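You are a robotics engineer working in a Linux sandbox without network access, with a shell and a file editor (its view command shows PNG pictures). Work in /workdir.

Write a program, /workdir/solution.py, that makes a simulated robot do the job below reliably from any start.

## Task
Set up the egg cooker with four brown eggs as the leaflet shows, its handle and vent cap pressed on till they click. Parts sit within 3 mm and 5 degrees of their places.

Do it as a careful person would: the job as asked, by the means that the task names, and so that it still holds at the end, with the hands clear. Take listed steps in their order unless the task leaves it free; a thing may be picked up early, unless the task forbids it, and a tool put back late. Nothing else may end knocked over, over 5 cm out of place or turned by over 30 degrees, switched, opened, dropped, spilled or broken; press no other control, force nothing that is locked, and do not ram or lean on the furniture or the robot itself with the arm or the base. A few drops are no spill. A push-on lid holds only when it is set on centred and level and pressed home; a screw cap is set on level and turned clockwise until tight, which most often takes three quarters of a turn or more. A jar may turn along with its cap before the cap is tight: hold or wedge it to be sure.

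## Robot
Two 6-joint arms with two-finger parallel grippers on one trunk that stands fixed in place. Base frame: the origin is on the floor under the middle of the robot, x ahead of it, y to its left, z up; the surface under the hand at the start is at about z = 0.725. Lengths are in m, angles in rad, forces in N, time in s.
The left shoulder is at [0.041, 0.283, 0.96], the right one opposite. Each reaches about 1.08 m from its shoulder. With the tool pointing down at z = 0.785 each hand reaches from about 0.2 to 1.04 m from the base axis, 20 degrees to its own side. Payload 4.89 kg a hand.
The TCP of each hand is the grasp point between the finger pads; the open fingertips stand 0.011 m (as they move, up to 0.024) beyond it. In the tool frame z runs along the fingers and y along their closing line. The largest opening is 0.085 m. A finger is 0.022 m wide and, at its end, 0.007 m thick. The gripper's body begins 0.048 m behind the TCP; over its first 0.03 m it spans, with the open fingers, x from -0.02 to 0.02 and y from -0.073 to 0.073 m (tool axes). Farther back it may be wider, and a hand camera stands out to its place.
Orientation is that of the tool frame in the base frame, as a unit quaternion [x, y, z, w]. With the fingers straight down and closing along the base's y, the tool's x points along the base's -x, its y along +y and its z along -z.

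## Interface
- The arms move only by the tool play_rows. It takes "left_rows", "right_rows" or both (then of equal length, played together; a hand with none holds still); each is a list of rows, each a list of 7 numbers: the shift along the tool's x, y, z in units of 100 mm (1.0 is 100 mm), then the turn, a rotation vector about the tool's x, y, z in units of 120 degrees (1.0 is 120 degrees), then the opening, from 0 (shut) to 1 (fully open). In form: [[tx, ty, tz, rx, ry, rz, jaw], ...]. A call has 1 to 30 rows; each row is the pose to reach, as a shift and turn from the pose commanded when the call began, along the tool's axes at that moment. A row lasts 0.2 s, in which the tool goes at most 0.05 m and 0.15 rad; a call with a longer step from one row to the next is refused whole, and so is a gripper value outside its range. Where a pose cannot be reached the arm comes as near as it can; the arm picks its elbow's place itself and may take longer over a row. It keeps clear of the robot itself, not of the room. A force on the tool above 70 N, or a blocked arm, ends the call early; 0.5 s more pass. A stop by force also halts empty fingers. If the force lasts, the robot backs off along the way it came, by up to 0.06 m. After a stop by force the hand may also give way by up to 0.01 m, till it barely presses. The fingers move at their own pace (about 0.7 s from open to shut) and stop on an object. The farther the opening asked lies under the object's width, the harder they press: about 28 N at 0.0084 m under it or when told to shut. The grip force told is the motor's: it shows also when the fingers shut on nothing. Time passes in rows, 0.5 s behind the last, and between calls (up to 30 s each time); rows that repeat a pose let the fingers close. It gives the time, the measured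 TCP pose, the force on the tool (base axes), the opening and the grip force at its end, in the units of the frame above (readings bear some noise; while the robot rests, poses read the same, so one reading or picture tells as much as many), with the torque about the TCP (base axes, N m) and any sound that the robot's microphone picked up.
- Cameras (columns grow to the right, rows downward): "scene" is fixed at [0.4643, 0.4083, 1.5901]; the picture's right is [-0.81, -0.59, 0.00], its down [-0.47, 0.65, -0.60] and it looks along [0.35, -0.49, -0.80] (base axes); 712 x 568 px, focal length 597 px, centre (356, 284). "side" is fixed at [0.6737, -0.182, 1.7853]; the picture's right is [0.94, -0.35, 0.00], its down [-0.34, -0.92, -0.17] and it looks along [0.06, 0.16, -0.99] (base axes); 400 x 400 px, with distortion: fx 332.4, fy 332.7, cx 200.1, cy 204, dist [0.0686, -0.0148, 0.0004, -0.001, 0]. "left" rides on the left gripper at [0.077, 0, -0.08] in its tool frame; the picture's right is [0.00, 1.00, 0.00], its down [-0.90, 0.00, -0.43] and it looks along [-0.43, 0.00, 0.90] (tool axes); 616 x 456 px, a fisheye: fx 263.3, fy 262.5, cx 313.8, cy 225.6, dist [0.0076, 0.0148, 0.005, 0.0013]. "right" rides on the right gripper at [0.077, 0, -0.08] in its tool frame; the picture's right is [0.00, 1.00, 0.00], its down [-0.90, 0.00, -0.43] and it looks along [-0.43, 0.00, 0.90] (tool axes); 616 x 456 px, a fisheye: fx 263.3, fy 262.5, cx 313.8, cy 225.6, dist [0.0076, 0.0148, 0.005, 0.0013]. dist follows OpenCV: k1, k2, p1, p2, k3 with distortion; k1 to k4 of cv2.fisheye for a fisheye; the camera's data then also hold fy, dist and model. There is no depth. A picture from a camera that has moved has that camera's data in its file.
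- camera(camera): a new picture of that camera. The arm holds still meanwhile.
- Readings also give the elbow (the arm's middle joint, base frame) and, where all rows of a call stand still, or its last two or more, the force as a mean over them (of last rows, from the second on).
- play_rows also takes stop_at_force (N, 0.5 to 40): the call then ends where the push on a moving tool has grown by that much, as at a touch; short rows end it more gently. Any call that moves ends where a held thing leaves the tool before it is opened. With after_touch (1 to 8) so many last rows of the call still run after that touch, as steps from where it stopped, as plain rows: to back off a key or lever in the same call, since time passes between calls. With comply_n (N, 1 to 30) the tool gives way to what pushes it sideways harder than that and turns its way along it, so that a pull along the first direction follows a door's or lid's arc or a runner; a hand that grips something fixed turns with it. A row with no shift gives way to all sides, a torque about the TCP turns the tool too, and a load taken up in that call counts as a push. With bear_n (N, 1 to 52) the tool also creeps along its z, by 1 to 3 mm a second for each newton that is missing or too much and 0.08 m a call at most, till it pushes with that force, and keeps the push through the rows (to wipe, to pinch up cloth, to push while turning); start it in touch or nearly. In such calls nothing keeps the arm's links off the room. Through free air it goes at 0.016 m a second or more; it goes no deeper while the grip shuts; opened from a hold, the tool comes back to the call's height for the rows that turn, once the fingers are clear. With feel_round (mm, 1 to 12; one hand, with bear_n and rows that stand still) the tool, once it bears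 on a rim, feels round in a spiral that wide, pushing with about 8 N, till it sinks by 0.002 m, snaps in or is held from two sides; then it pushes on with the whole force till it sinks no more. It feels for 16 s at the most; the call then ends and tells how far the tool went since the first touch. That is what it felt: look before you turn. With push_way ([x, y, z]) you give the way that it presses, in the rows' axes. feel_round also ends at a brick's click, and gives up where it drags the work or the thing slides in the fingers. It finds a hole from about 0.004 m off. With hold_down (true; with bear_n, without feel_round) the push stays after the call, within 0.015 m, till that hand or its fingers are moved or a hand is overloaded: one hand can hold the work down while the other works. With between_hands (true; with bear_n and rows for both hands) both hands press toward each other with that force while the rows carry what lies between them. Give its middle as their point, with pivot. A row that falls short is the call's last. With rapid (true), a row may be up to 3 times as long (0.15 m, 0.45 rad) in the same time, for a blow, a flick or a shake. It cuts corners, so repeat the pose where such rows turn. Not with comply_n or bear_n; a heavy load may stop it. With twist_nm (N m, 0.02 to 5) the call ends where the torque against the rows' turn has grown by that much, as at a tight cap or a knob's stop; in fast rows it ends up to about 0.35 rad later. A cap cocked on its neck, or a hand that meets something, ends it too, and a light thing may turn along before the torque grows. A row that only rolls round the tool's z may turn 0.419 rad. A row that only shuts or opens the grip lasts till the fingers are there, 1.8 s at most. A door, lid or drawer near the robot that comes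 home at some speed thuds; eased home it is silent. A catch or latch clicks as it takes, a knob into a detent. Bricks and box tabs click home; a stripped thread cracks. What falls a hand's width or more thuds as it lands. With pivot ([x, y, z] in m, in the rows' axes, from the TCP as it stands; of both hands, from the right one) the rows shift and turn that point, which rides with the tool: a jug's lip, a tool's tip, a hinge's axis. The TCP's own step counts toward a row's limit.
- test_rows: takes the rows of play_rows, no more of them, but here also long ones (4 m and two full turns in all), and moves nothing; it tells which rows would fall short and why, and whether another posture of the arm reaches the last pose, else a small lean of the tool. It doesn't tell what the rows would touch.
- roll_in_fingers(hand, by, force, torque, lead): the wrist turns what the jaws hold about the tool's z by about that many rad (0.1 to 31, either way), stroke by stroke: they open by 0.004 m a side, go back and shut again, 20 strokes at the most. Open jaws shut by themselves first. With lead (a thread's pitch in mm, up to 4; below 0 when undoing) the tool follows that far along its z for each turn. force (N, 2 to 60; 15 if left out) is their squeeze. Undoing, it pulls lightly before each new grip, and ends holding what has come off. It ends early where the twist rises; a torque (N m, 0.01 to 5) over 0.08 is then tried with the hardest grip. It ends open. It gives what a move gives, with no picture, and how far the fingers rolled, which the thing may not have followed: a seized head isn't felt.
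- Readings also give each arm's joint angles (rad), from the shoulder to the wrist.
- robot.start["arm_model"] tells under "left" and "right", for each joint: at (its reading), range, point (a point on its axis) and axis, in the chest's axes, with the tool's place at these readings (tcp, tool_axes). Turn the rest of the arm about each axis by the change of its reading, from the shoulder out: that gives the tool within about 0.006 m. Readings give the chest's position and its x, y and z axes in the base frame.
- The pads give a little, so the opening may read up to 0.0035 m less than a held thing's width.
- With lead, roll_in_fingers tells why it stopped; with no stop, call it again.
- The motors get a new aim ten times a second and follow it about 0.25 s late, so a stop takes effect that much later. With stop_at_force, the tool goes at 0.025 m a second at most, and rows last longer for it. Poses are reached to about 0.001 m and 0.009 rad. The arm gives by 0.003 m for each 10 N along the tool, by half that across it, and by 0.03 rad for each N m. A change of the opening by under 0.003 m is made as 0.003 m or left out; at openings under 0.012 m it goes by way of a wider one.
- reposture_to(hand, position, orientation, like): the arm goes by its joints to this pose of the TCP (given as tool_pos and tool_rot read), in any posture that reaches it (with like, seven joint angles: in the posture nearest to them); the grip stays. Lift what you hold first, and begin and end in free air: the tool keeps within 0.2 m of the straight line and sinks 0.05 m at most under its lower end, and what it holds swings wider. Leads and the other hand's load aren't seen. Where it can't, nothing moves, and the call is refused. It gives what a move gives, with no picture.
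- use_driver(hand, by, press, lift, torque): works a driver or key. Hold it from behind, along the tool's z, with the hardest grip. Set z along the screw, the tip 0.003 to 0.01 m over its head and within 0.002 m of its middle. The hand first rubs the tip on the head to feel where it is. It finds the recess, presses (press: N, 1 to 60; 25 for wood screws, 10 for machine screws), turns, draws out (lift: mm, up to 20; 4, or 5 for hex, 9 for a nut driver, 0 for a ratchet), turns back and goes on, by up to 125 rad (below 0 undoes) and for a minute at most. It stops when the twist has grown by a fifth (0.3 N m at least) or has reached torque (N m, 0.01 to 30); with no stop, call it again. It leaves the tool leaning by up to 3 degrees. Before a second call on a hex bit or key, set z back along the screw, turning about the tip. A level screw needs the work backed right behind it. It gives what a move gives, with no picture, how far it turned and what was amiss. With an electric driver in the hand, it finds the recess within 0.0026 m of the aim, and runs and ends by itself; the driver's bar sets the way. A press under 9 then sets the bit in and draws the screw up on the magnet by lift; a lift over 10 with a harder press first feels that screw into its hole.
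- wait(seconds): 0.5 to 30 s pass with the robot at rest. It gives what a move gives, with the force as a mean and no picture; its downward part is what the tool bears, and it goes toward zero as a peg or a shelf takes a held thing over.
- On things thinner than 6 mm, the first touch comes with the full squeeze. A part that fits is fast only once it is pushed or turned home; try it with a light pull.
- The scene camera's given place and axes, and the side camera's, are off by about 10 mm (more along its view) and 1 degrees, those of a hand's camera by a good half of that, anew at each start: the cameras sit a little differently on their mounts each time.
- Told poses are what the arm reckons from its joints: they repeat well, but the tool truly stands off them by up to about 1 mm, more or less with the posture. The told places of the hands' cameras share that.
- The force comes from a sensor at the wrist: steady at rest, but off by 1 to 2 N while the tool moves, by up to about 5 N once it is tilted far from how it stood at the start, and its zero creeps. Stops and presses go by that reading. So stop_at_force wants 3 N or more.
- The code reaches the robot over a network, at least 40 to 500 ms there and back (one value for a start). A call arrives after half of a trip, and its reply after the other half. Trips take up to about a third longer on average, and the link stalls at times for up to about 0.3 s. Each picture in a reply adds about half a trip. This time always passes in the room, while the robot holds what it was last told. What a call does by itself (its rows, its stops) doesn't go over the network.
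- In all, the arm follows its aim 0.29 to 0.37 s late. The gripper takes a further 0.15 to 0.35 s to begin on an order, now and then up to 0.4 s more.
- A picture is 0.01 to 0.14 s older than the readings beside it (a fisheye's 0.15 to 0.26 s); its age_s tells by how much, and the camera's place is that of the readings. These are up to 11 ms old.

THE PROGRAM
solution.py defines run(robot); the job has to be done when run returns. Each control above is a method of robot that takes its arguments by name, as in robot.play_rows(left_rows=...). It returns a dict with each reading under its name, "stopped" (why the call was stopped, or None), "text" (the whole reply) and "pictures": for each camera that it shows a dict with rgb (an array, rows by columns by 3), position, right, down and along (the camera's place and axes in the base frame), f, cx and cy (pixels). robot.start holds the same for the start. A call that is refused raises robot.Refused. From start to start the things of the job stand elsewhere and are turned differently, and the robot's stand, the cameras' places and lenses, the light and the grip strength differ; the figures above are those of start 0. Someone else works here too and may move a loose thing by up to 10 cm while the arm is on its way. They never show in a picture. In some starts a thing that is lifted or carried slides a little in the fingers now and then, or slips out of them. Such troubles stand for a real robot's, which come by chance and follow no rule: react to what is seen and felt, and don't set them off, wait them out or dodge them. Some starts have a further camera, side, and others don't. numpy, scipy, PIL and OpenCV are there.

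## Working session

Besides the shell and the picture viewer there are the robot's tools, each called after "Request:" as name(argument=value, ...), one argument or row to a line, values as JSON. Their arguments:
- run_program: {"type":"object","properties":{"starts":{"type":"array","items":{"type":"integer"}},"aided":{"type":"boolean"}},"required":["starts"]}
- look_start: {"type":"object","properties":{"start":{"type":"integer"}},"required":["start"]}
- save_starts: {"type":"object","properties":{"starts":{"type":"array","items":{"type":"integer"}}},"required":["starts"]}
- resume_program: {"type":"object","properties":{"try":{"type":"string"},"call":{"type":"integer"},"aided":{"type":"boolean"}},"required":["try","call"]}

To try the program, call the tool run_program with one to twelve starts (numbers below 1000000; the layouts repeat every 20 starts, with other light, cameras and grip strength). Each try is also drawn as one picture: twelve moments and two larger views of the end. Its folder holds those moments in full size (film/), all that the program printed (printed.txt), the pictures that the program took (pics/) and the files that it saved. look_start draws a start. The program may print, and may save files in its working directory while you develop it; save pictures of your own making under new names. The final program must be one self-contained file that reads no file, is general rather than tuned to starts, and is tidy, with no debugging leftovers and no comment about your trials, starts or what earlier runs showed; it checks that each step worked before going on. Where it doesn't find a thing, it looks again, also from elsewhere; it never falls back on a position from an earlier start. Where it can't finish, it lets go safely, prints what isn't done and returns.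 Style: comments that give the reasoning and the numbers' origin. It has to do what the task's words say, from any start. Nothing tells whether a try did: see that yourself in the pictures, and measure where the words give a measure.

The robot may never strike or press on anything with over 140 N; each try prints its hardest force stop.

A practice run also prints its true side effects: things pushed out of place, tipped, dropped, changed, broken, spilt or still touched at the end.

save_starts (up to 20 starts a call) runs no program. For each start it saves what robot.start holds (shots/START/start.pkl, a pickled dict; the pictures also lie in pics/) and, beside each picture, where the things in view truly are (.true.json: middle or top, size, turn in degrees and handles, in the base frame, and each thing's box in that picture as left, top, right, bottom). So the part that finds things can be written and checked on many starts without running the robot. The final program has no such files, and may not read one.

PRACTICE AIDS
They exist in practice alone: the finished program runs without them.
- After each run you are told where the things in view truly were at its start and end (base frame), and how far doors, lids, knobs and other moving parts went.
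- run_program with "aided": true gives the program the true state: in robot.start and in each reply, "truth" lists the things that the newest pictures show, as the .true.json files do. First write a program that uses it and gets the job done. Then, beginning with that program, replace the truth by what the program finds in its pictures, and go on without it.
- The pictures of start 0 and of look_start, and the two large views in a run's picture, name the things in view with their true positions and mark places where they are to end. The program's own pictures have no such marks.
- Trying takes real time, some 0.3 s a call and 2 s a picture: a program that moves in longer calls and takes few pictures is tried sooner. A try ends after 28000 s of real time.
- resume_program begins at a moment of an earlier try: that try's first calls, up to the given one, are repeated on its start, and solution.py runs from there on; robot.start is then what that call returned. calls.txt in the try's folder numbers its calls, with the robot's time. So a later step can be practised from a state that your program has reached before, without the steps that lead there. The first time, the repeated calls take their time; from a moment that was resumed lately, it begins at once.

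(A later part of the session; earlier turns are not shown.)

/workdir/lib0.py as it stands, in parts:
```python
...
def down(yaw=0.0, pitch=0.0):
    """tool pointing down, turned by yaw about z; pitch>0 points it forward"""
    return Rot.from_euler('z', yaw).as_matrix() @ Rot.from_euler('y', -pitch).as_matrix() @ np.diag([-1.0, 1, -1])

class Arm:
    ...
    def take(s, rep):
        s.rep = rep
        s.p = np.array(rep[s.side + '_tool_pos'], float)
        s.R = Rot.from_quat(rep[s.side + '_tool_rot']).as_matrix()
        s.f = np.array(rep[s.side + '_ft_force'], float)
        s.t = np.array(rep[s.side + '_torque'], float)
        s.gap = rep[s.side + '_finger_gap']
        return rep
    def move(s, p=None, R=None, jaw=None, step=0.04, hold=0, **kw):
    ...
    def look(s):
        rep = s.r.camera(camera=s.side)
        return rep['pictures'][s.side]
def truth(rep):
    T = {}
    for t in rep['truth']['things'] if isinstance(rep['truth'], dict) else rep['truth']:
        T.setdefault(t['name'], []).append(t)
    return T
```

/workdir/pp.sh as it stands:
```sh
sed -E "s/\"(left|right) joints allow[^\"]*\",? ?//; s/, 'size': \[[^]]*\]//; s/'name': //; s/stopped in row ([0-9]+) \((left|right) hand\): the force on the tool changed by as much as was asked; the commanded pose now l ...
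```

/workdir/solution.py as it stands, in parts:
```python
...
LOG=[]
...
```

```bash
cd /workdir; bash pp.sh runs/006*/printed.txt | cut -c1-500
```

```text
    [{'egg rack', 'centre': [0.839, 0.18, 0.745], 'yaw': -86.0, 'tilt': 0, 'foot_top_z': [0.733, 0.757]}]
zero
[839.3 179.1 850. ] [-2. -2.  2.] [-0.4  0.1  0.2]
[839.3 179.1 849.9] [-2. -2.  2.] [-0.3  0.5  0.3]
[839.3 179.1 849.9] [-2. -2.  2.] [-0.3  0.4  0.4]
x
[839.3 179.1 850. ] [-2. -2.  2.] [-0.5  0.6  0.2]
[839.3 179.1 849.9] [-2. -2.  2.] [-0.2  0.4  0.1]
[840.6 179.4 849.8] [-2. -2.  2.] [-0.4  0.3  0.3]
[840.6 179.4 849.9] [-2. -2.  2.] [-0.2  0.5  0.2]
[840.6 179.3 849.8] [-2. -2.  2.] [-0.1  0.6 -0.1]
[840.6 179.4 849.8] [ 0. -2.  2.] [-0.1  0.4  0.3]
[839.4 179.2 850.1] [-2. -2.  2.] [0.1 0.5 0.3]
[839.4 179.2 850. ] [ 0. -2.  2.] [0.1 0.2 0.1]
y
[839.4 179.2 850. ] [-2. -2.  2.] [0.4 0.4 0. ]
[839.1 180.2 850. ] [-2. -2.  2.] [-0.2  0.1  0.3]
[839.1 180.1 850. ] [-2. -2.  2.] [0.2 0.  0.1]
[839.1 180.1 850. ] [ 0. -2.  2.] [0.  0.3 0.1]
[839.1 180.1 850. ] [-2. -2.  2.] [-0.3  0.3  0.1]
[839.1 180.1 850. ] [-2. -2.  2.] [0.1 0.4 0.3]
[839.1 180.1 850. ] [ 0. -2.  2.] [0.  0.3 0.3]
[839.2 179.  850. ] [ 0. -2.  2.] [-0.2  0.3  0.1]
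z
[839.5 179.  840.3] [-2. -2.  2.] [0.  0.  0.4]
[839.4 179.  830. ] [ 0. -2.  2.] [-0.4  0.7  0.3]
[839.5 179.7 820.2] [-2. -2.  2.] [-0.4 -0.1  0.2]
[839.3 179.6 829.8] [-2. -2.  2.] [ 0.  0. -1.]
[839.4 179.7 839.9] [-2. -2.  2.] [-0.2  0.8 -0.8]
[839.2 179.4 849.7] [-2. -2.  2.] [ 0.1  0.3 -0.6]
z slow
[839.  179.3 840.3] [-2. -2.  2.] [0.4 0.1 0.3]
[839.2 179.2 829.8] [ 0. -2.  2.] [-0.1  0.1 -0.1]
[839.2 179.1 820.1] [-2. -2.  2.] [-0.1  0.3 -0.2]
at hub 45 22 43.7 [0.839, 0.1803, 0.7754] F [-0.8, 0.3, 1.1] T [-0.04, -0.06, -0.01] 0.02 0.3 FSTOP8 ["FSTOP8"]
    [{'egg rack', 'centre': [0.839, 0.18, 0.745], 'yaw': -86.0, 'tilt': 0, 'foot_top_z': [0.733, 0.757]}]
at hub 45 25 51.5 [0.8392, 0.1797, 0.7754] F [0.0, 0.4, 0.5] T [-0.06, 0.01, 0.0] 0.0251 0.0 FSTOP8 ["FSTOP8"]
    [{'egg rack', 'centre': [0.839, 0.18, 0.745], 'yaw': -86.0, 'tilt': 0, 'foot_top_z': [0.733, 0.757]}]
at hub 0 22 60.0 [0.8389, 0.1789, 0.7615] F [-0.3, 0.0, 0.1] T [-0.01, -0.05, 0.01] 0.0219 0.1
    [{'egg rack', 'centre': [0.839, 0.18, 0.745], 'yaw': -86.0, 'tilt': 0, 'foot_top_z': [0.733, 0.757]}]
at hub 0 25 68.5 [0.8388, 0.1802, 0.762] F [-0.6, 0.4, 0.2] T [-0.04, -0.08, 0.0] 0.0251 0.1
    [{'egg rack', 'centre': [0.839, 0.18, 0.745], 'yaw': -86.0, 'tilt': 0, 'foot_top_z': [0.733, 0.757]}]
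{'stopped': None, 'text': 'every row is in reach', 'every row is in reach': '', 'truth': [{'egg cooker base', 'centre': [0.782, -0.05, 0.757], 'yaw': -99.0, 'tilt': 0, 'foot_top_z': [0.725, 0.789]}, {'name': 'egg rack', 'centre': [0.839, 0.18, 0.745], 'size': [0.144, 0.144, 0.024], 'yaw': -86.0, 'tilt': 0, 'foot_top_z': [0.733, 0.757]}, {'name': 'brown egg', 'centre': [0.644, 0.213, 0.767], 'size': [0.043, 0.043, 0.057], 'yaw': -86.0, 'tilt': 0, 'foot_top_z': [0.739, 0.795]}, {'name': 'brown egg
```

```bash
cd /workdir; cat > ex5.py <<'E'
import sys
OUT=open('trace.txt','w')
class Lost(Exception): pass
def P(*a): print(*a,file=OUT); OUT.flush()
def say(a, tag):
    r=a.rep
    extra=[l[:150] for l in r['text'].split('\n') if not l.startswith(('left_','right_','chest','time','left joints','right joints','stopped in row'))]
    P(tag, r['time'], np.round(a.p*1e3,1).tolist(), 'F',a.f.tolist(), a.gap, r[a.side+'_finger_force'], 'STOP' if r['stopped'] else '', extra or '')
def run(robot):
  try:
    L, Rr = Arm(robot, 'left'), Arm(robot, 'right')
    T = truth(robot.start)
    def get(a, name, near=None, pic=False):
        T.update(truth(a.r.camera(camera=a.side) if pic else a.rep))
        return min(T[name], key=lambda t: np.linalg.norm(np.array(t['centre'])-(a.p if near is None else near)))
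    def pos(a, name, near=None, pic=False): return np.array(get(a,name,near,pic)['centre'])
    def show(a,name,tag,pic=False):
        t=get(a,name,None,pic); P('   ',tag,name,t['centre'],'yaw',t['yaw'],'tilt',t['tilt'],'inhand',np.round(a.R.T@(np.array(t['centre'])-a.p)*1e3).tolist(), a.gap, a.rep['time'])
    def carry(a,name,*args,**kw):
        a.move(*args,**kw); show(a,name,'carry')
        if a.rep['stopped'] or a.gap<g0[0]-0.003:
            P('LOST?',a.rep['text'][-400:]); print('LOST',name); a.take(robot.wait(seconds=2)); show(a,name,'after',True); robot.camera(camera='scene'); raise Lost
    g0=[0]
    def grip(a,name,w):
        a.move(jaw=w/85); g0[0]=a.gap; say(a,'grip'); show(a,name,'gripped')
    def approach(a,name,z,R,jaw,near=None):
        p=pos(a,name,near); a.move([p[0],p[1],z],R,jaw=jaw/85); q=pos(a,name,p,True)
        if np.linalg.norm(p-q)>0.004: P('MOVED',name,p,q); print('MOVED',name,p,q); a.move([q[0],q[1],z],R)
        return q
    def press(a,name):
        for f in (8,14,20,26):
            a.move(hold=4,bear_n=f); say(a,f'press {f}'); show(a,name,'pressed')
            if 'click' in a.rep['text']: break
    Rr.move([0.6,-0.35,1.0]); Rr.look(); T.update(truth(robot.camera(camera='right')))
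    a=L
    b=approach(a,'egg cooker base',0.87,down(),0)
    xm=0.06+np.sqrt(0.855**2-(0.42-b[1])**2)
    if b[0]>xm:
        a.move([b[0]-0.03,b[1],0.84],down()); b=pos(a,'egg cooker base'); a.move([b[0]-0.03,b[1],0.797]); a.move([xm-0.059,b[1],0.797],step=0.008); a.move(a.p+[0.02,0,0.01]); a.move(a.p+[0,0,0.06])
    show(a,'egg cooker base','base',True)
    yaw=np.radians(get(a,'egg rack')['yaw']+90)
    r=approach(a,'egg rack',0.85,down(yaw),26)
    yaw=np.radians(get(a,'egg rack')['yaw']+90)
    a.move([r[0],r[1],0.795],down(yaw)); a.move([r[0],r[1],0.764],step=0.005,stop_at_force=5); grip(a,'egg rack',0)
    carry(a,'egg rack',a.p+[0,0,0.02],step=0.02); carry(a,'egg rack',a.p+[0,0,0.055],step=0.02)
    yb=np.radians(get(a,'egg cooker base')['yaw']+90); b=pos(a,'egg cooker base')
    carry(a,'egg rack',[b[0],b[1],a.p[2]],down(yb),step=0.03); b=pos(a,'egg cooker base',None,True); r=pos(a,'egg rack')
    carry(a,'egg rack',a.p+[b[0]-r[0],b[1]-r[1],0.803-r[2]])
    a.move(a.p+[0,0,-0.022],step=0.002,stop_at_force=4); say(a,'touch'); show(a,'egg rack','touch')
    a.move(jaw=26/85); a.move(a.p+[0,0,0.06]); show(a,'egg rack','placed'); show(a,'egg cooker base','base')
    a.move([0.65,0.25,0.93],down())
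    a=Rr
    h=approach(a,'rack handle',0.86,down(),40)
    a.move([h[0],h[1],0.809],step=0.02); grip(a,'rack handle',0)
    carry(a,'rack handle',a.p+[0,0,0.02],step=0.02); carry(a,'rack handle',a.p+[0,0,0.06],step=0.02)
    r=pos(a,'egg rack'); carry(a,'rack handle',[r[0],r[1],0.889],step=0.03); r=pos(a,'egg rack',None,True); h=pos(a,'rack handle')
    carry(a,'rack handle',a.p+[r[0]-h[0],r[1]-h[1],0.837-h[2]])
    a.move(a.p+[0,0,-0.02],step=0.002,stop_at_force=3); say(a,'touch'); show(a,'rack handle','touch')
    press(a,'rack handle')
    a.move(jaw=40/85); a.move(a.p+[0,0,0.04]); show(a,'rack handle','placed'); show(a,'egg rack','rack')
    a.move([0.65,-0.3,0.95],down())
    a=L
    r=pos(a,'egg rack',None,True); yr=np.radians(get(a,'egg rack')['yaw']+90)
    eggs=sorted([np.array(t['centre']) for t in T['brown egg']],key=lambda p:-p[0])
    for e,k in zip(eggs,(-45,45,-135,135)):
        e=approach(a,'brown egg',0.91,down(),58,e)
        a.move([e[0],e[1],0.83]); a.move([e[0],e[1],0.782],step=0.005,stop_at_force=4); grip(a,'brown egg',37)
        carry(a,'brown egg',a.p+[0,0,0.02],step=0.02); carry(a,'brown egg',a.p+[0,0,0.105],step=0.03)
        b=yr+np.radians(k); c=r[:2]+0.0445*np.array([np.cos(b),np.sin(b)])
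        y=(b+np.pi/2)%np.pi-np.pi/2
        carry(a,'brown egg',[c[0],c[1],a.p[2]],down(y),step=0.03); e=pos(a,'brown egg',None,True); r=pos(a,'egg rack'); yr=np.radians(get(a,'egg rack')['yaw']+90); b=yr+np.radians(k); c=r[:2]+0.0445*np.array([np.cos(b),np.sin(b)])
        carry(a,'brown egg',a.p+[c[0]-e[0],c[1]-e[1],0.822-e[2]],step=0.02)
        a.move(a.p+[0,0,-0.022],step=0.002,stop_at_force=3); say(a,'touch'); show(a,'brown egg','touch')
        a.move(jaw=50/85); a.move(a.p+[0,0,0.085]); show(a,'brown egg',f'placed {np.round(c,4)}')
    a.move([0.6,0.3,0.95],down())
    a=Rr
    l=approach(a,'dome lid',0.91,down(),50)
    a.move([l[0],l[1],0.849],step=0.01,stop_at_force=4); grip(a,'dome lid',0)
    carry(a,'dome lid',a.p+[0,0,0.02],step=0.02); carry(a,'dome lid',a.p+[0,0,0.112],step=0.03)
    b=pos(a,'egg cooker base'); carry(a,'dome lid',[b[0],b[1],a.p[2]],step=0.03); b=pos(a,'egg cooker base',None,True); l=pos(a,'dome lid')
    carry(a,'dome lid',a.p+[b[0]-l[0],b[1]-l[1],0.848-l[2]],step=0.02)
    a.move(a.p+[0,0,-0.022],step=0.002,stop_at_force=4); say(a,'touch'); show(a,'dome lid','touch')
    a.move(jaw=50/85); a.move(a.p+[0,0,0.04]); show(a,'dome lid','placed')
    c=approach(a,'steam vent cap',0.93,down(),50)
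    a.move([c[0],c[1],0.79]); a.move([c[0],c[1],0.7665],step=0.005,stop_at_force=4); grip(a,'steam vent cap',0)
    carry(a,'steam vent cap',a.p+[0,0,0.02],step=0.02); carry(a,'steam vent cap',a.p+[0,0,0.145],step=0.03)
    l=pos(a,'dome lid'); carry(a,'steam vent cap',[l[0],l[1],a.p[2]],step=0.03); l=pos(a,'dome lid',None,True); c=pos(a,'steam vent cap')
    carry(a,'steam vent cap',a.p+[l[0]-c[0],l[1]-c[1],0.901-c[2]])
    a.move(a.p+[0,0,-0.02],step=0.002,stop_at_force=3); say(a,'touch'); show(a,'steam vent cap','touch')
    press(a,'steam vent cap')
    a.move(jaw=50/85); a.move(a.p+[0,0,0.04]); show(a,'steam vent cap','placed')
    a.move([0.65,-0.3,1.0],down())
  except Lost: pass
E
cat lib0.py ex5.py > solution.py
```

```text
(no output)
```

Request:
run_program(
  starts=[1,2],
  aided=true,
)

```text
start 1: the program ran to its end; ended at 205 s after 126 calls; force stops 0; side effects: none; picture: runs/007_start1/film.png
truly, at the start (base frame, m): egg cooker base middle [0.818, -0.038, 0.757], turned -86.0 degrees; egg rack middle [0.881, 0.205, 0.745], turned -97.0 degrees; brown egg middle [0.695, 0.275, 0.767], turned -97.0 degrees; brown egg middle [0.77, 0.266, 0.767], turned -97.0 degrees; brown egg middle [0.687, 0.2, 0.767], turned -97.0 degrees; brown egg middle [0.761, 0.191, 0.767], turned -97.0 degrees; dome lid middle [0.826, -0.293, 0.786], turned -96.0 degrees; rack handle middle [0.678, -0.217, 0.769], turned -96.0 degrees; steam vent cap middle [0.667, -0.326, 0.745], turned -96.0 degrees; grey prep board middle [0.766, -0.286, 0.735], turned -96.0 degrees; white prep board middle [0.808, 0.224, 0.741], turned -97.0 degrees
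truly, at the end (base frame, m): egg cooker base middle [0.739, -0.023, 0.757], turned -90.0 degrees; egg rack middle [0.741, -0.024, 0.787], turned -90.0 degrees; brown egg middle [0.709, -0.055, 0.809], turned -52.0 degrees; brown egg middle [0.772, -0.055, 0.809], turned -142.0 degrees; brown egg middle [0.71, 0.008, 0.809], turned -142.0 degrees; brown egg middle [0.773, 0.008, 0.809], turned -52.0 degrees; dome lid middle [0.74, -0.023, 0.834], turned -96.0 degrees; rack handle middle [0.741, -0.024, 0.823], turned -97.0 degrees; steam vent cap middle [0.74, -0.023, 0.891], turned -97.0 degrees; grey prep board middle [0.766, -0.286, 0.735], turned -96.0 degrees; white prep board middle [0.808, 0.224, 0.741], turned -97.0 degrees; yellow beaker middle [0.885, -0.55, 0.769], turned -90.0 degrees

start 2: the program ran to its end; ended at 213 s after 126 calls; force stops 0; side effects: none; picture: runs/007_start2/film.png
truly, at the start (base frame, m): egg cooker base middle [0.851, -0.067, 0.757], turned -111.0 degrees; egg rack middle [0.825, 0.172, 0.745], turned -88.0 degrees; brown egg middle [0.631, 0.213, 0.767], turned -88.0 degrees; brown egg middle [0.705, 0.215, 0.767], turned -88.0 degrees; brown egg middle [0.633, 0.138, 0.767], turned -88.0 degrees; brown egg middle [0.708, 0.14, 0.767], turned -88.0 degrees; dome lid middle [0.823, -0.308, 0.786], turned -91.0 degrees; rack handle middle [0.669, -0.245, 0.769], turned -91.0 degrees; steam vent cap middle [0.667, -0.355, 0.745], turned -91.0 degrees; grey prep board middle [0.763, -0.307, 0.735], turned -91.0 degrees; white prep board middle [0.749, 0.179, 0.741], turned -88.0 degrees
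truly, at the end (base frame, m): egg cooker base middle [0.768, -0.07, 0.757], turned -114.0 degrees; egg rack middle [0.769, -0.071, 0.787], turned -113.0 degrees; brown egg middle [0.753, -0.029, 0.809], turned -156.0 degrees; brown egg middle [0.81, -0.054, 0.809], turned -66.0 degrees; brown egg middle [0.728, -0.088, 0.809], turned -66.0 degrees; brown egg middle [0.786, -0.112, 0.809], turned -156.0 degrees; dome lid middle [0.769, -0.069, 0.834], turned -91.0 degrees; rack handle middle [0.769, -0.071, 0.823], turned -91.0 degrees; steam vent cap middle [0.769, -0.069, 0.891], turned -91.0 degrees; white prep board middle [0.749, 0.179, 0.741], turned -88.0 degrees; grey prep board middle [0.763, -0.307, 0.735], turned -91.0 degrees; yellow beaker middle [0.885, -0.55, 0.769], turned -90.0 degrees
```

```bash
cd /workdir; cat runs/007_start1/trace.txt | cut -c1-200
```

```text
    base egg cooker base [0.739, -0.023, 0.757] yaw -90.0 tilt 0 inhand [4.0, 15.0, 107.0] 0.0 12.8
grip 20.8 [881.2, 205.1, 764.7] F [-0.3, 0.3, 0.7] 0.018 43.2  
    gripped egg rack [0.881, 0.205, 0.745] yaw -97.0 tilt 0 inhand [0.0, -0.0, 20.0] 0.018 20.8
    carry egg rack [0.881, 0.205, 0.765] yaw -97.0 tilt 0 inhand [0.0, -0.0, 19.0] 0.018 22.1
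    carry egg rack [0.882, 0.205, 0.819] yaw -97.0 tilt 0 inhand [-0.0, -0.0, 20.0] 0.018 23.5
    carry egg rack [0.738, -0.023, 0.821] yaw -90.0 tilt 1 inhand [1.0, -0.0, 19.0] 0.018 26.2
    carry egg rack [0.74, -0.023, 0.802] yaw -90.0 tilt 1 inhand [-0.0, 0.0, 20.0] 0.018 27.6
touch 30.7 [739.2, -23.3, 806.7] F [0.1, 0.7, 0.6] 0.018 43.0 STOP 
    touch egg rack [0.739, -0.023, 0.787] yaw -90.0 tilt 0 inhand [0.0, 0.0, 20.0] 0.018 30.7
    placed egg rack [0.739, -0.023, 0.787] yaw -90.0 tilt 0 inhand [-0.0, 0.0, 79.0] 0.026 33.4
    base egg cooker base [0.739, -0.023, 0.757] yaw -90.0 tilt 0 inhand [-0.0, 0.0, 109.0] 0.026 33.4
grip 41.2 [678.2, -217.4, 809.5] F [-0.4, 0.7, -0.5] 0.0188 43.2  
    gripped rack handle [0.678, -0.217, 0.769] yaw -96.0 tilt 1 inhand [0.0, 0.0, 41.0] 0.0188 41.2
    carry rack handle [0.679, -0.217, 0.789] yaw -96.0 tilt 1 inhand [-1.0, 0.0, 40.0] 0.0188 42.5
    carry rack handle [0.678, -0.216, 0.849] yaw -96.0 tilt 1 inhand [-0.0, 1.0, 40.0] 0.0188 43.9
    carry rack handle [0.739, -0.022, 0.849] yaw -96.0 tilt 1 inhand [-0.0, 1.0, 40.0] 0.0188 46.2
    carry rack handle [0.739, -0.023, 0.836] yaw -96.0 tilt 1 inhand [-0.0, 1.0, 41.0] 0.0188 47.6
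touch 50.1 [738.9, -23.6, 864.8] F [-0.4, 0.2, 0.7] 0.0188 42.6 STOP 
    touch rack handle [0.739, -0.023, 0.824] yaw -96.0 tilt 1 inhand [-0.0, 1.0, 41.0] 0.0188 50.1
press 8 52.0 [739.0, -23.5, 864.6] F [-1.5, -0.4, 8.0] 0.0188 42.8  
    pressed rack handle [0.739, -0.023, 0.824] yaw -96.0 tilt 1 inhand [-0.0, 1.0, 41.0] 0.0188 52.0
press 14 53.9 [739.1, -23.6, 864.3] F [-2.3, 0.3, 14.9] 0.0188 43.0  
    pressed rack handle [0.739, -0.023, 0.824] yaw -96.0 tilt 1 inhand [0.0, 0.0, 40.0] 0.0188 53.9
press 20 55.7 [738.8, -23.4, 863.4] F [-4.2, -0.4, 20.3] 0.0188 42.5  ['heard: snap']
    pressed rack handle [0.739, -0.023, 0.823] yaw -96.0 tilt 0 inhand [-0.0, 0.0, 40.0] 0.0188 55.7
press 26 57.6 [738.8, -23.4, 863.4] F [-5.8, -1.2, 25.7] 0.0188 43.0  
    pressed rack handle [0.739, -0.023, 0.823] yaw -96.0 tilt 0 inhand [-0.0, 0.0, 40.0] 0.0188 57.6
    placed rack handle [0.74, -0.023, 0.823] yaw -97.0 tilt 0 inhand [-1.0, 1.0, 66.0] 0.04 61.3
    rack egg rack [0.74, -0.023, 0.787] yaw -90.0 tilt 0 inhand [-1.0, 2.0, 102.0] 0.04 61.3
grip 72.1 [770.3, 266.1, 782.1] F [0.2, 1.1, 0.8] 0.0416 14.9  
    gripped brown egg [0.77, 0.266, 0.767] yaw -97.0 tilt 0 inhand [0.0, -0.0, 15.0] 0.0416 72.1
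    carry brown egg [0.77, 0.266, 0.786] yaw -97.0 tilt 0 inhand [0.0, -0.0, 16.0] 0.0416 73.5
    carry brown egg [0.769, 0.266, 0.892] yaw -97.0 tilt 0 inhand [1.0, -0.0, 15.0] 0.0416 75.1
    carry brown egg [0.772, -0.054, 0.893] yaw -141.0 tilt 1 inhand [0.0, 0.0, 15.0] 0.0416 78.2
    carry brown egg [0.772, -0.055, 0.822] yaw -141.0 tilt 1 inhand [0.0, -0.0, 16.0] 0.0416 80.2
touch 82.8 [772.4, -55.2, 824.3] F [0.1, 0.3, 1.1] 0.0416 15.2 STOP 
    touch brown egg [0.772, -0.055, 0.809] yaw -141.0 tilt 1 inhand [0.0, -0.0, 15.0] 0.0416 82.8
    placed [ 0.7715 -0.0545] brown egg [0.772, -0.055, 0.809] yaw -141.0 tilt 1 inhand [0.0, 0.0, 100.0] 0.0504 85.8
grip 94.3 [760.4, 191.0, 782.7] F [1.1, 3.0, 1.7] 0.0413 16.9  
    gripped brown egg [0.761, 0.191, 0.767] yaw -97.0 tilt 0 inhand [-1.0, -0.0, 16.0] 0.0413 94.3
    carry brown egg [0.761, 0.191, 0.786] yaw -97.0 tilt 0 inhand [-1.0, 0.0, 16.0] 0.0413 95.6
    carry brown egg [0.761, 0.191, 0.892] yaw -97.0 tilt 0 inhand [-1.0, 0.0, 15.0] 0.0413 97.2
    carry brown egg [0.772, 0.009, 0.892] yaw -52.0 tilt 1 inhand [-1.0, -0.0, 15.0] 0.0413 99.5
    carry brown egg [0.773, 0.007, 0.822] yaw -52.0 tilt 1 inhand [-0.0, -0.0, 16.0] 0.0413 101.4
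touch 104.0 [772.7, 7.3, 824.7] F [-0.6, 0.4, 0.4] 0.0413 16.5 STOP 
    touch brown egg [0.773, 0.007, 0.809] yaw -52.0 tilt 1 inhand [-0.0, -0.0, 16.0] 0.0413 104.0
    placed [0.7725 0.0075] brown egg [0.773, 0.008, 0.809] yaw -52.0 tilt 1 inhand [-2.0, 1.0, 101.0] 0.0504 106.7
grip 115.8 [695.2, 275.2, 781.9] F [-0.3, -0.2, 0.7] 0.0413 16.2  
    gripped brown egg [0.695, 0.275, 0.767] yaw -97.0 tilt 0 inhand [0.0, -0.0, 15.0] 0.0413 115.8
    carry brown egg [0.695, 0.275, 0.787] yaw -97.0 tilt 0 inhand [-0.0, -0.0, 15.0] 0.0413 117.1
    carry brown egg [0.694, 0.275, 0.892] yaw -97.0 tilt 0 inhand [0.0, -0.0, 15.0] 0.0413 118.7
    carry brown egg [0.709, -0.056, 0.892] yaw -52.0 tilt 0 inhand [0.0, -1.0, 15.0] 0.0413 122.0
    carry brown egg [0.71, -0.055, 0.822] yaw -52.0 tilt 0 inhand [-0.0, -0.0, 15.0] 0.0413 123.9
touch 126.5 [709.2, -55.0, 823.7] F [-0.6, 0.9, 0.7] 0.0413 16.4 STOP 
    touch brown egg [0.709, -0.055, 0.809] yaw -52.0 tilt 0 inhand [0.0, 0.0, 15.0] 0.0413 126.5
    placed [ 0.7095 -0.0555] brown egg [0.709, -0.055, 0.809] yaw -52.0 tilt 1 inhand [1.0, -0.0, 100.0] 0.0504 129.5
grip 137.8 [686.4, 200.2, 781.8] F [0.4, 0.4, 0.7] 0.0413 16.1  
    gripped brown egg [0.687, 0.2, 0.767] yaw -97.0 tilt 0 inhand [-1.0, -0.0, 15.0] 0.0413 137.8
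    carry brown egg [0.687, 0.2, 0.787] yaw -97.0 tilt 0 inhand [0.0, -0.0, 14.0] 0.0413 139.1
    carry brown egg [0.687, 0.2, 0.892] yaw -97.0 tilt 0 inhand [0.0, -1.0, 14.0] 0.0413 140.8
    carry brown egg [0.71, 0.007, 0.892] yaw -142.0 tilt 1 inhand [-0.0, -0.0, 14.0] 0.0413 143.0
    carry brown egg [0.71, 0.008, 0.822] yaw -142.0 tilt 1 inhand [-0.0, 0.0, 15.0] 0.0413 145.0
touch 147.6 [709.8, 8.3, 823.4] F [0.5, 0.4, 1.2] 0.0413 16.3 STOP 
    touch brown egg [0.71, 0.008, 0.809] yaw -142.0 tilt 1 inhand [-0.0, 0.0, 14.0] 0.0413 147.6
    placed [0.7095 0.0075] brown egg [0.71, 0.008, 0.809] yaw -142.0 tilt 1 inhand [-0.0, 2.0, 99.0] 0.0504 150.6
grip 160.2 [825.7, -292.9, 850.0] F [-0.4, 0.7, 0.1] 0.0248 42.7  
    gripped dome lid [0.826, -0.293, 0.786] yaw -96.0 tilt 0 inhand [-0.0, 0.0, 64.0] 0.0248 160.2
    carry dome lid [0.826, -0.293, 0.805] yaw -96.0 tilt 0 inhand [0.0, 0.0, 64.0] 0.0248 161.5
    carry dome lid [0.826, -0.293, 0.918] yaw -96.0 tilt 0 inhand [0.0, 0.0, 63.0] 0.0248 163.1
    carry dome lid [0.74, -0.023, 0.918] yaw -96.0 tilt 0 inhand [0.0, 1.0, 64.0] 0.0248 166.0
    carry dome lid [0.739, -0.023, 0.847] yaw -96.0 tilt 0 inhand [-1.0, 0.0, 64.0] 0.0248 168.0
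touch 170.7 [738.7, -22.9, 898.0] F [-0.5, 0.2, -0.3] 0.0248 42.9 STOP 
    touch dome lid [0.739, -0.023, 0.834] yaw -96.0 tilt 0 inhand [-0.0, 0.0, 64.0] 0.0248 170.7
    placed dome lid [0.739, -0.023, 0.834] yaw -96.0 tilt 0 inhand [-0.0, 0.0, 103.0] 0.05 173.4
grip 181.4 [667.2, -326.3, 766.2] F [0.2, 0.0, -0.3] 0.032 43.1  
    gripped steam vent cap [0.666, -0.327, 0.745] yaw -97.0 tilt 2 inhand [1.0, -1.0, 21.0] 0.032 181.4
    carry steam vent cap [0.666, -0.327, 0.765] yaw -97.0 tilt 2 inhand [1.0, -0.0, 21.0] 0.032 182.7
    carry steam vent cap [0.667, -0.327, 0.91] yaw -97.0 tilt 2 inhand [1.0, -0.0, 21.0] 0.032 184.5
    carry steam vent cap [0.74, -0.023, 0.911] yaw -97.0 tilt 2 inhand [0.0, 0.0, 21.0] 0.032 187.6
    carry steam vent cap [0.739, -0.023, 0.9] yaw -97.0 tilt 2 inhand [0.0, 0.0, 21.0] 0.032 188.9
touch 191.2 [739.4, -22.8, 913.5] F [-0.3, 0.1, 1.7] 0.032 42.8 STOP 
    touch steam vent cap [0.739, -0.023, 0.893] yaw -97.0 tilt 2 inhand [0.0, -0.0, 21.0] 0.032 191.2
press 8 193.1 [739.7, -23.0, 913.0] F [-0.3, 0.2, 7.4] 0.032 42.9  
    pressed steam vent cap [0.739, -0.023, 0.892] yaw -97.0 tilt 2 inhand [1.0, 0.0, 21.0] 0.032 193.1
press 14 195.0 [739.2, -22.9, 911.8] F [-2.5, -1.9, 13.6] 0.0316 42.6  ['heard: snap']
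    pressed steam vent cap [0.739, -0.023, 0.891] yaw -97.0 tilt 1 inhand [0.0, -0.0, 21.0] 0.0316 195.0
press 20 196.9 [739.2, -22.9, 911.7] F [-3.4, -2.2, 19.3] 0.0316 42.7  
    pressed steam vent cap [0.739, -0.023, 0.891] yaw -97.0 tilt 1 inhand [0.0, -0.0, 21.0] 0.0316 196.9
press 26 198.8 [739.2, -22.9, 911.6] F [-4.7, -2.7, 24.9] 0.0316 42.6  
    pressed steam vent cap [0.739, -0.023, 0.891] yaw -97.0 tilt 1 inhand [0.0, -0.0, 21.0] 0.0316 198.8
    placed steam vent cap [0.74, -0.023, 0.891] yaw -97.0 tilt 0 inhand [-1.0, -0.0, 47.0] 0.0504 202.4
```

```bash
cd /workdir; python3 - <<'E'
s=open('ex5.py').read()
s=s.replace("def run(robot):\n  try:\n","""LOG=[]
def snap(a,tag=''):
    rep=a.r.camera(camera=a.side)
    LOG.append(dict(tag=tag, side=a.side, pic=rep['pictures'][a.side], p=a.p, R=a.R, truth=rep.get('truth'), gap=a.gap))
    return rep
def run(robot):
  try:
""")
s=s.replace("a.r.camera(camera=a.side) if pic","snap(a,name) if pic")
s=s.replace("if 'click' in a.rep['text']","if 'snap' in a.rep['text']").replace("(8,14,20,26)","(14,22,28)")
s=s.replace("a.move([p[0],p[1],z],R,jaw=jaw/85)","a.move([p[0],p[1],z],R,jaw=jaw/85,hold=2)")
s=s.replace("        a.move(*args,**kw); show(a,name,'carry')","        a.move(*args,hold=1,**kw); show(a,name,'carry')")
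s=s.replace("        a.move(jaw=w/85); g0[0]=a.gap;","        snap(a,'pre '+name); a.move(jaw=w/85); g0[0]=a.gap;")
s=s.replace("    a.move([r[0],r[1],0.795],down(yaw));","""    for dy,z in ((0.9,0.84),(-0.9,0.82)): a.move([r[0],r[1],z],down(yaw+dy),hold=2); r=pos(a,'egg rack',None,True)
    yaw=np.radians(get(a,'egg rack')['yaw']+90)
    a.move([r[0],r[1],0.795],down(yaw));""")
s=s.replace("    show(a,'egg cooker base','base',True)","    b=pos(a,'egg cooker base'); a.move([b[0]-0.13,b[1],0.84],hold=2); show(a,'egg cooker base','base',True); a.move(a.p+[0,0,0.03])")
s=s.replace("    h=approach(a,'rack handle',0.86,down(),40)","""    r=pos(a,'egg rack',None,True)
    for dy,z in ((0.9,0.89),(-0.9,0.87),(0,0.85)): a.move([r[0],r[1],z],down(dy),hold=2); r=pos(a,'egg rack',None,True)
    h=approach(a,'rack handle',0.86,down(),40)""")
s=s.replace("    a.move(a.p+[0,0,-0.02],step=0.002,stop_at_force=3)","    snap(a,'over'); a.move(a.p+[0,0,-0.02],step=0.002,stop_at_force=3)")
s=s.replace("    a.move(a.p+[0,0,-0.022],step=0.002,stop_at_force=4)","    snap(a,'over'); a.move(a.p+[0,0,-0.022],step=0.002,stop_at_force=4)")
s=s.replace("        a.move(a.p+[0,0,-0.022],step=0.002,stop_at_force=3)","        snap(a,'over'); a.move(a.p+[0,0,-0.022],step=0.002,stop_at_force=3)")
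s=s.replace("a.move(a.p+[0,0,0.04]); show(a,'rack handle','placed')","a.move(a.p+[0,0,0.04],hold=1); show(a,'rack handle','placed',True)")
s=s.replace("a.move(a.p+[0,0,0.04]); show(a,'dome lid','placed')","a.move(a.p+[0,0,0.04],hold=1); show(a,'dome lid','placed',True)")
s=s.replace("a.move(a.p+[0,0,0.04]); show(a,'steam vent cap','placed')","a.move(a.p+[0,0,0.04],hold=1); show(a,'steam vent cap','placed',True)")
s=s.replace("Rr.look();","snap(Rr,'over');").replace("T.update(truth(robot.camera(camera='right')))","T.update(truth(Rr.rep))")
s=s.replace("  except Lost: pass","  except Lost: pass\n  finally: pickle.dump(LOG,open('log.pkl','wb'))")
open('ex5.py','w').write(s)
E
cat lib0.py ex5.py > solution.py
```

```text
(no output)
```

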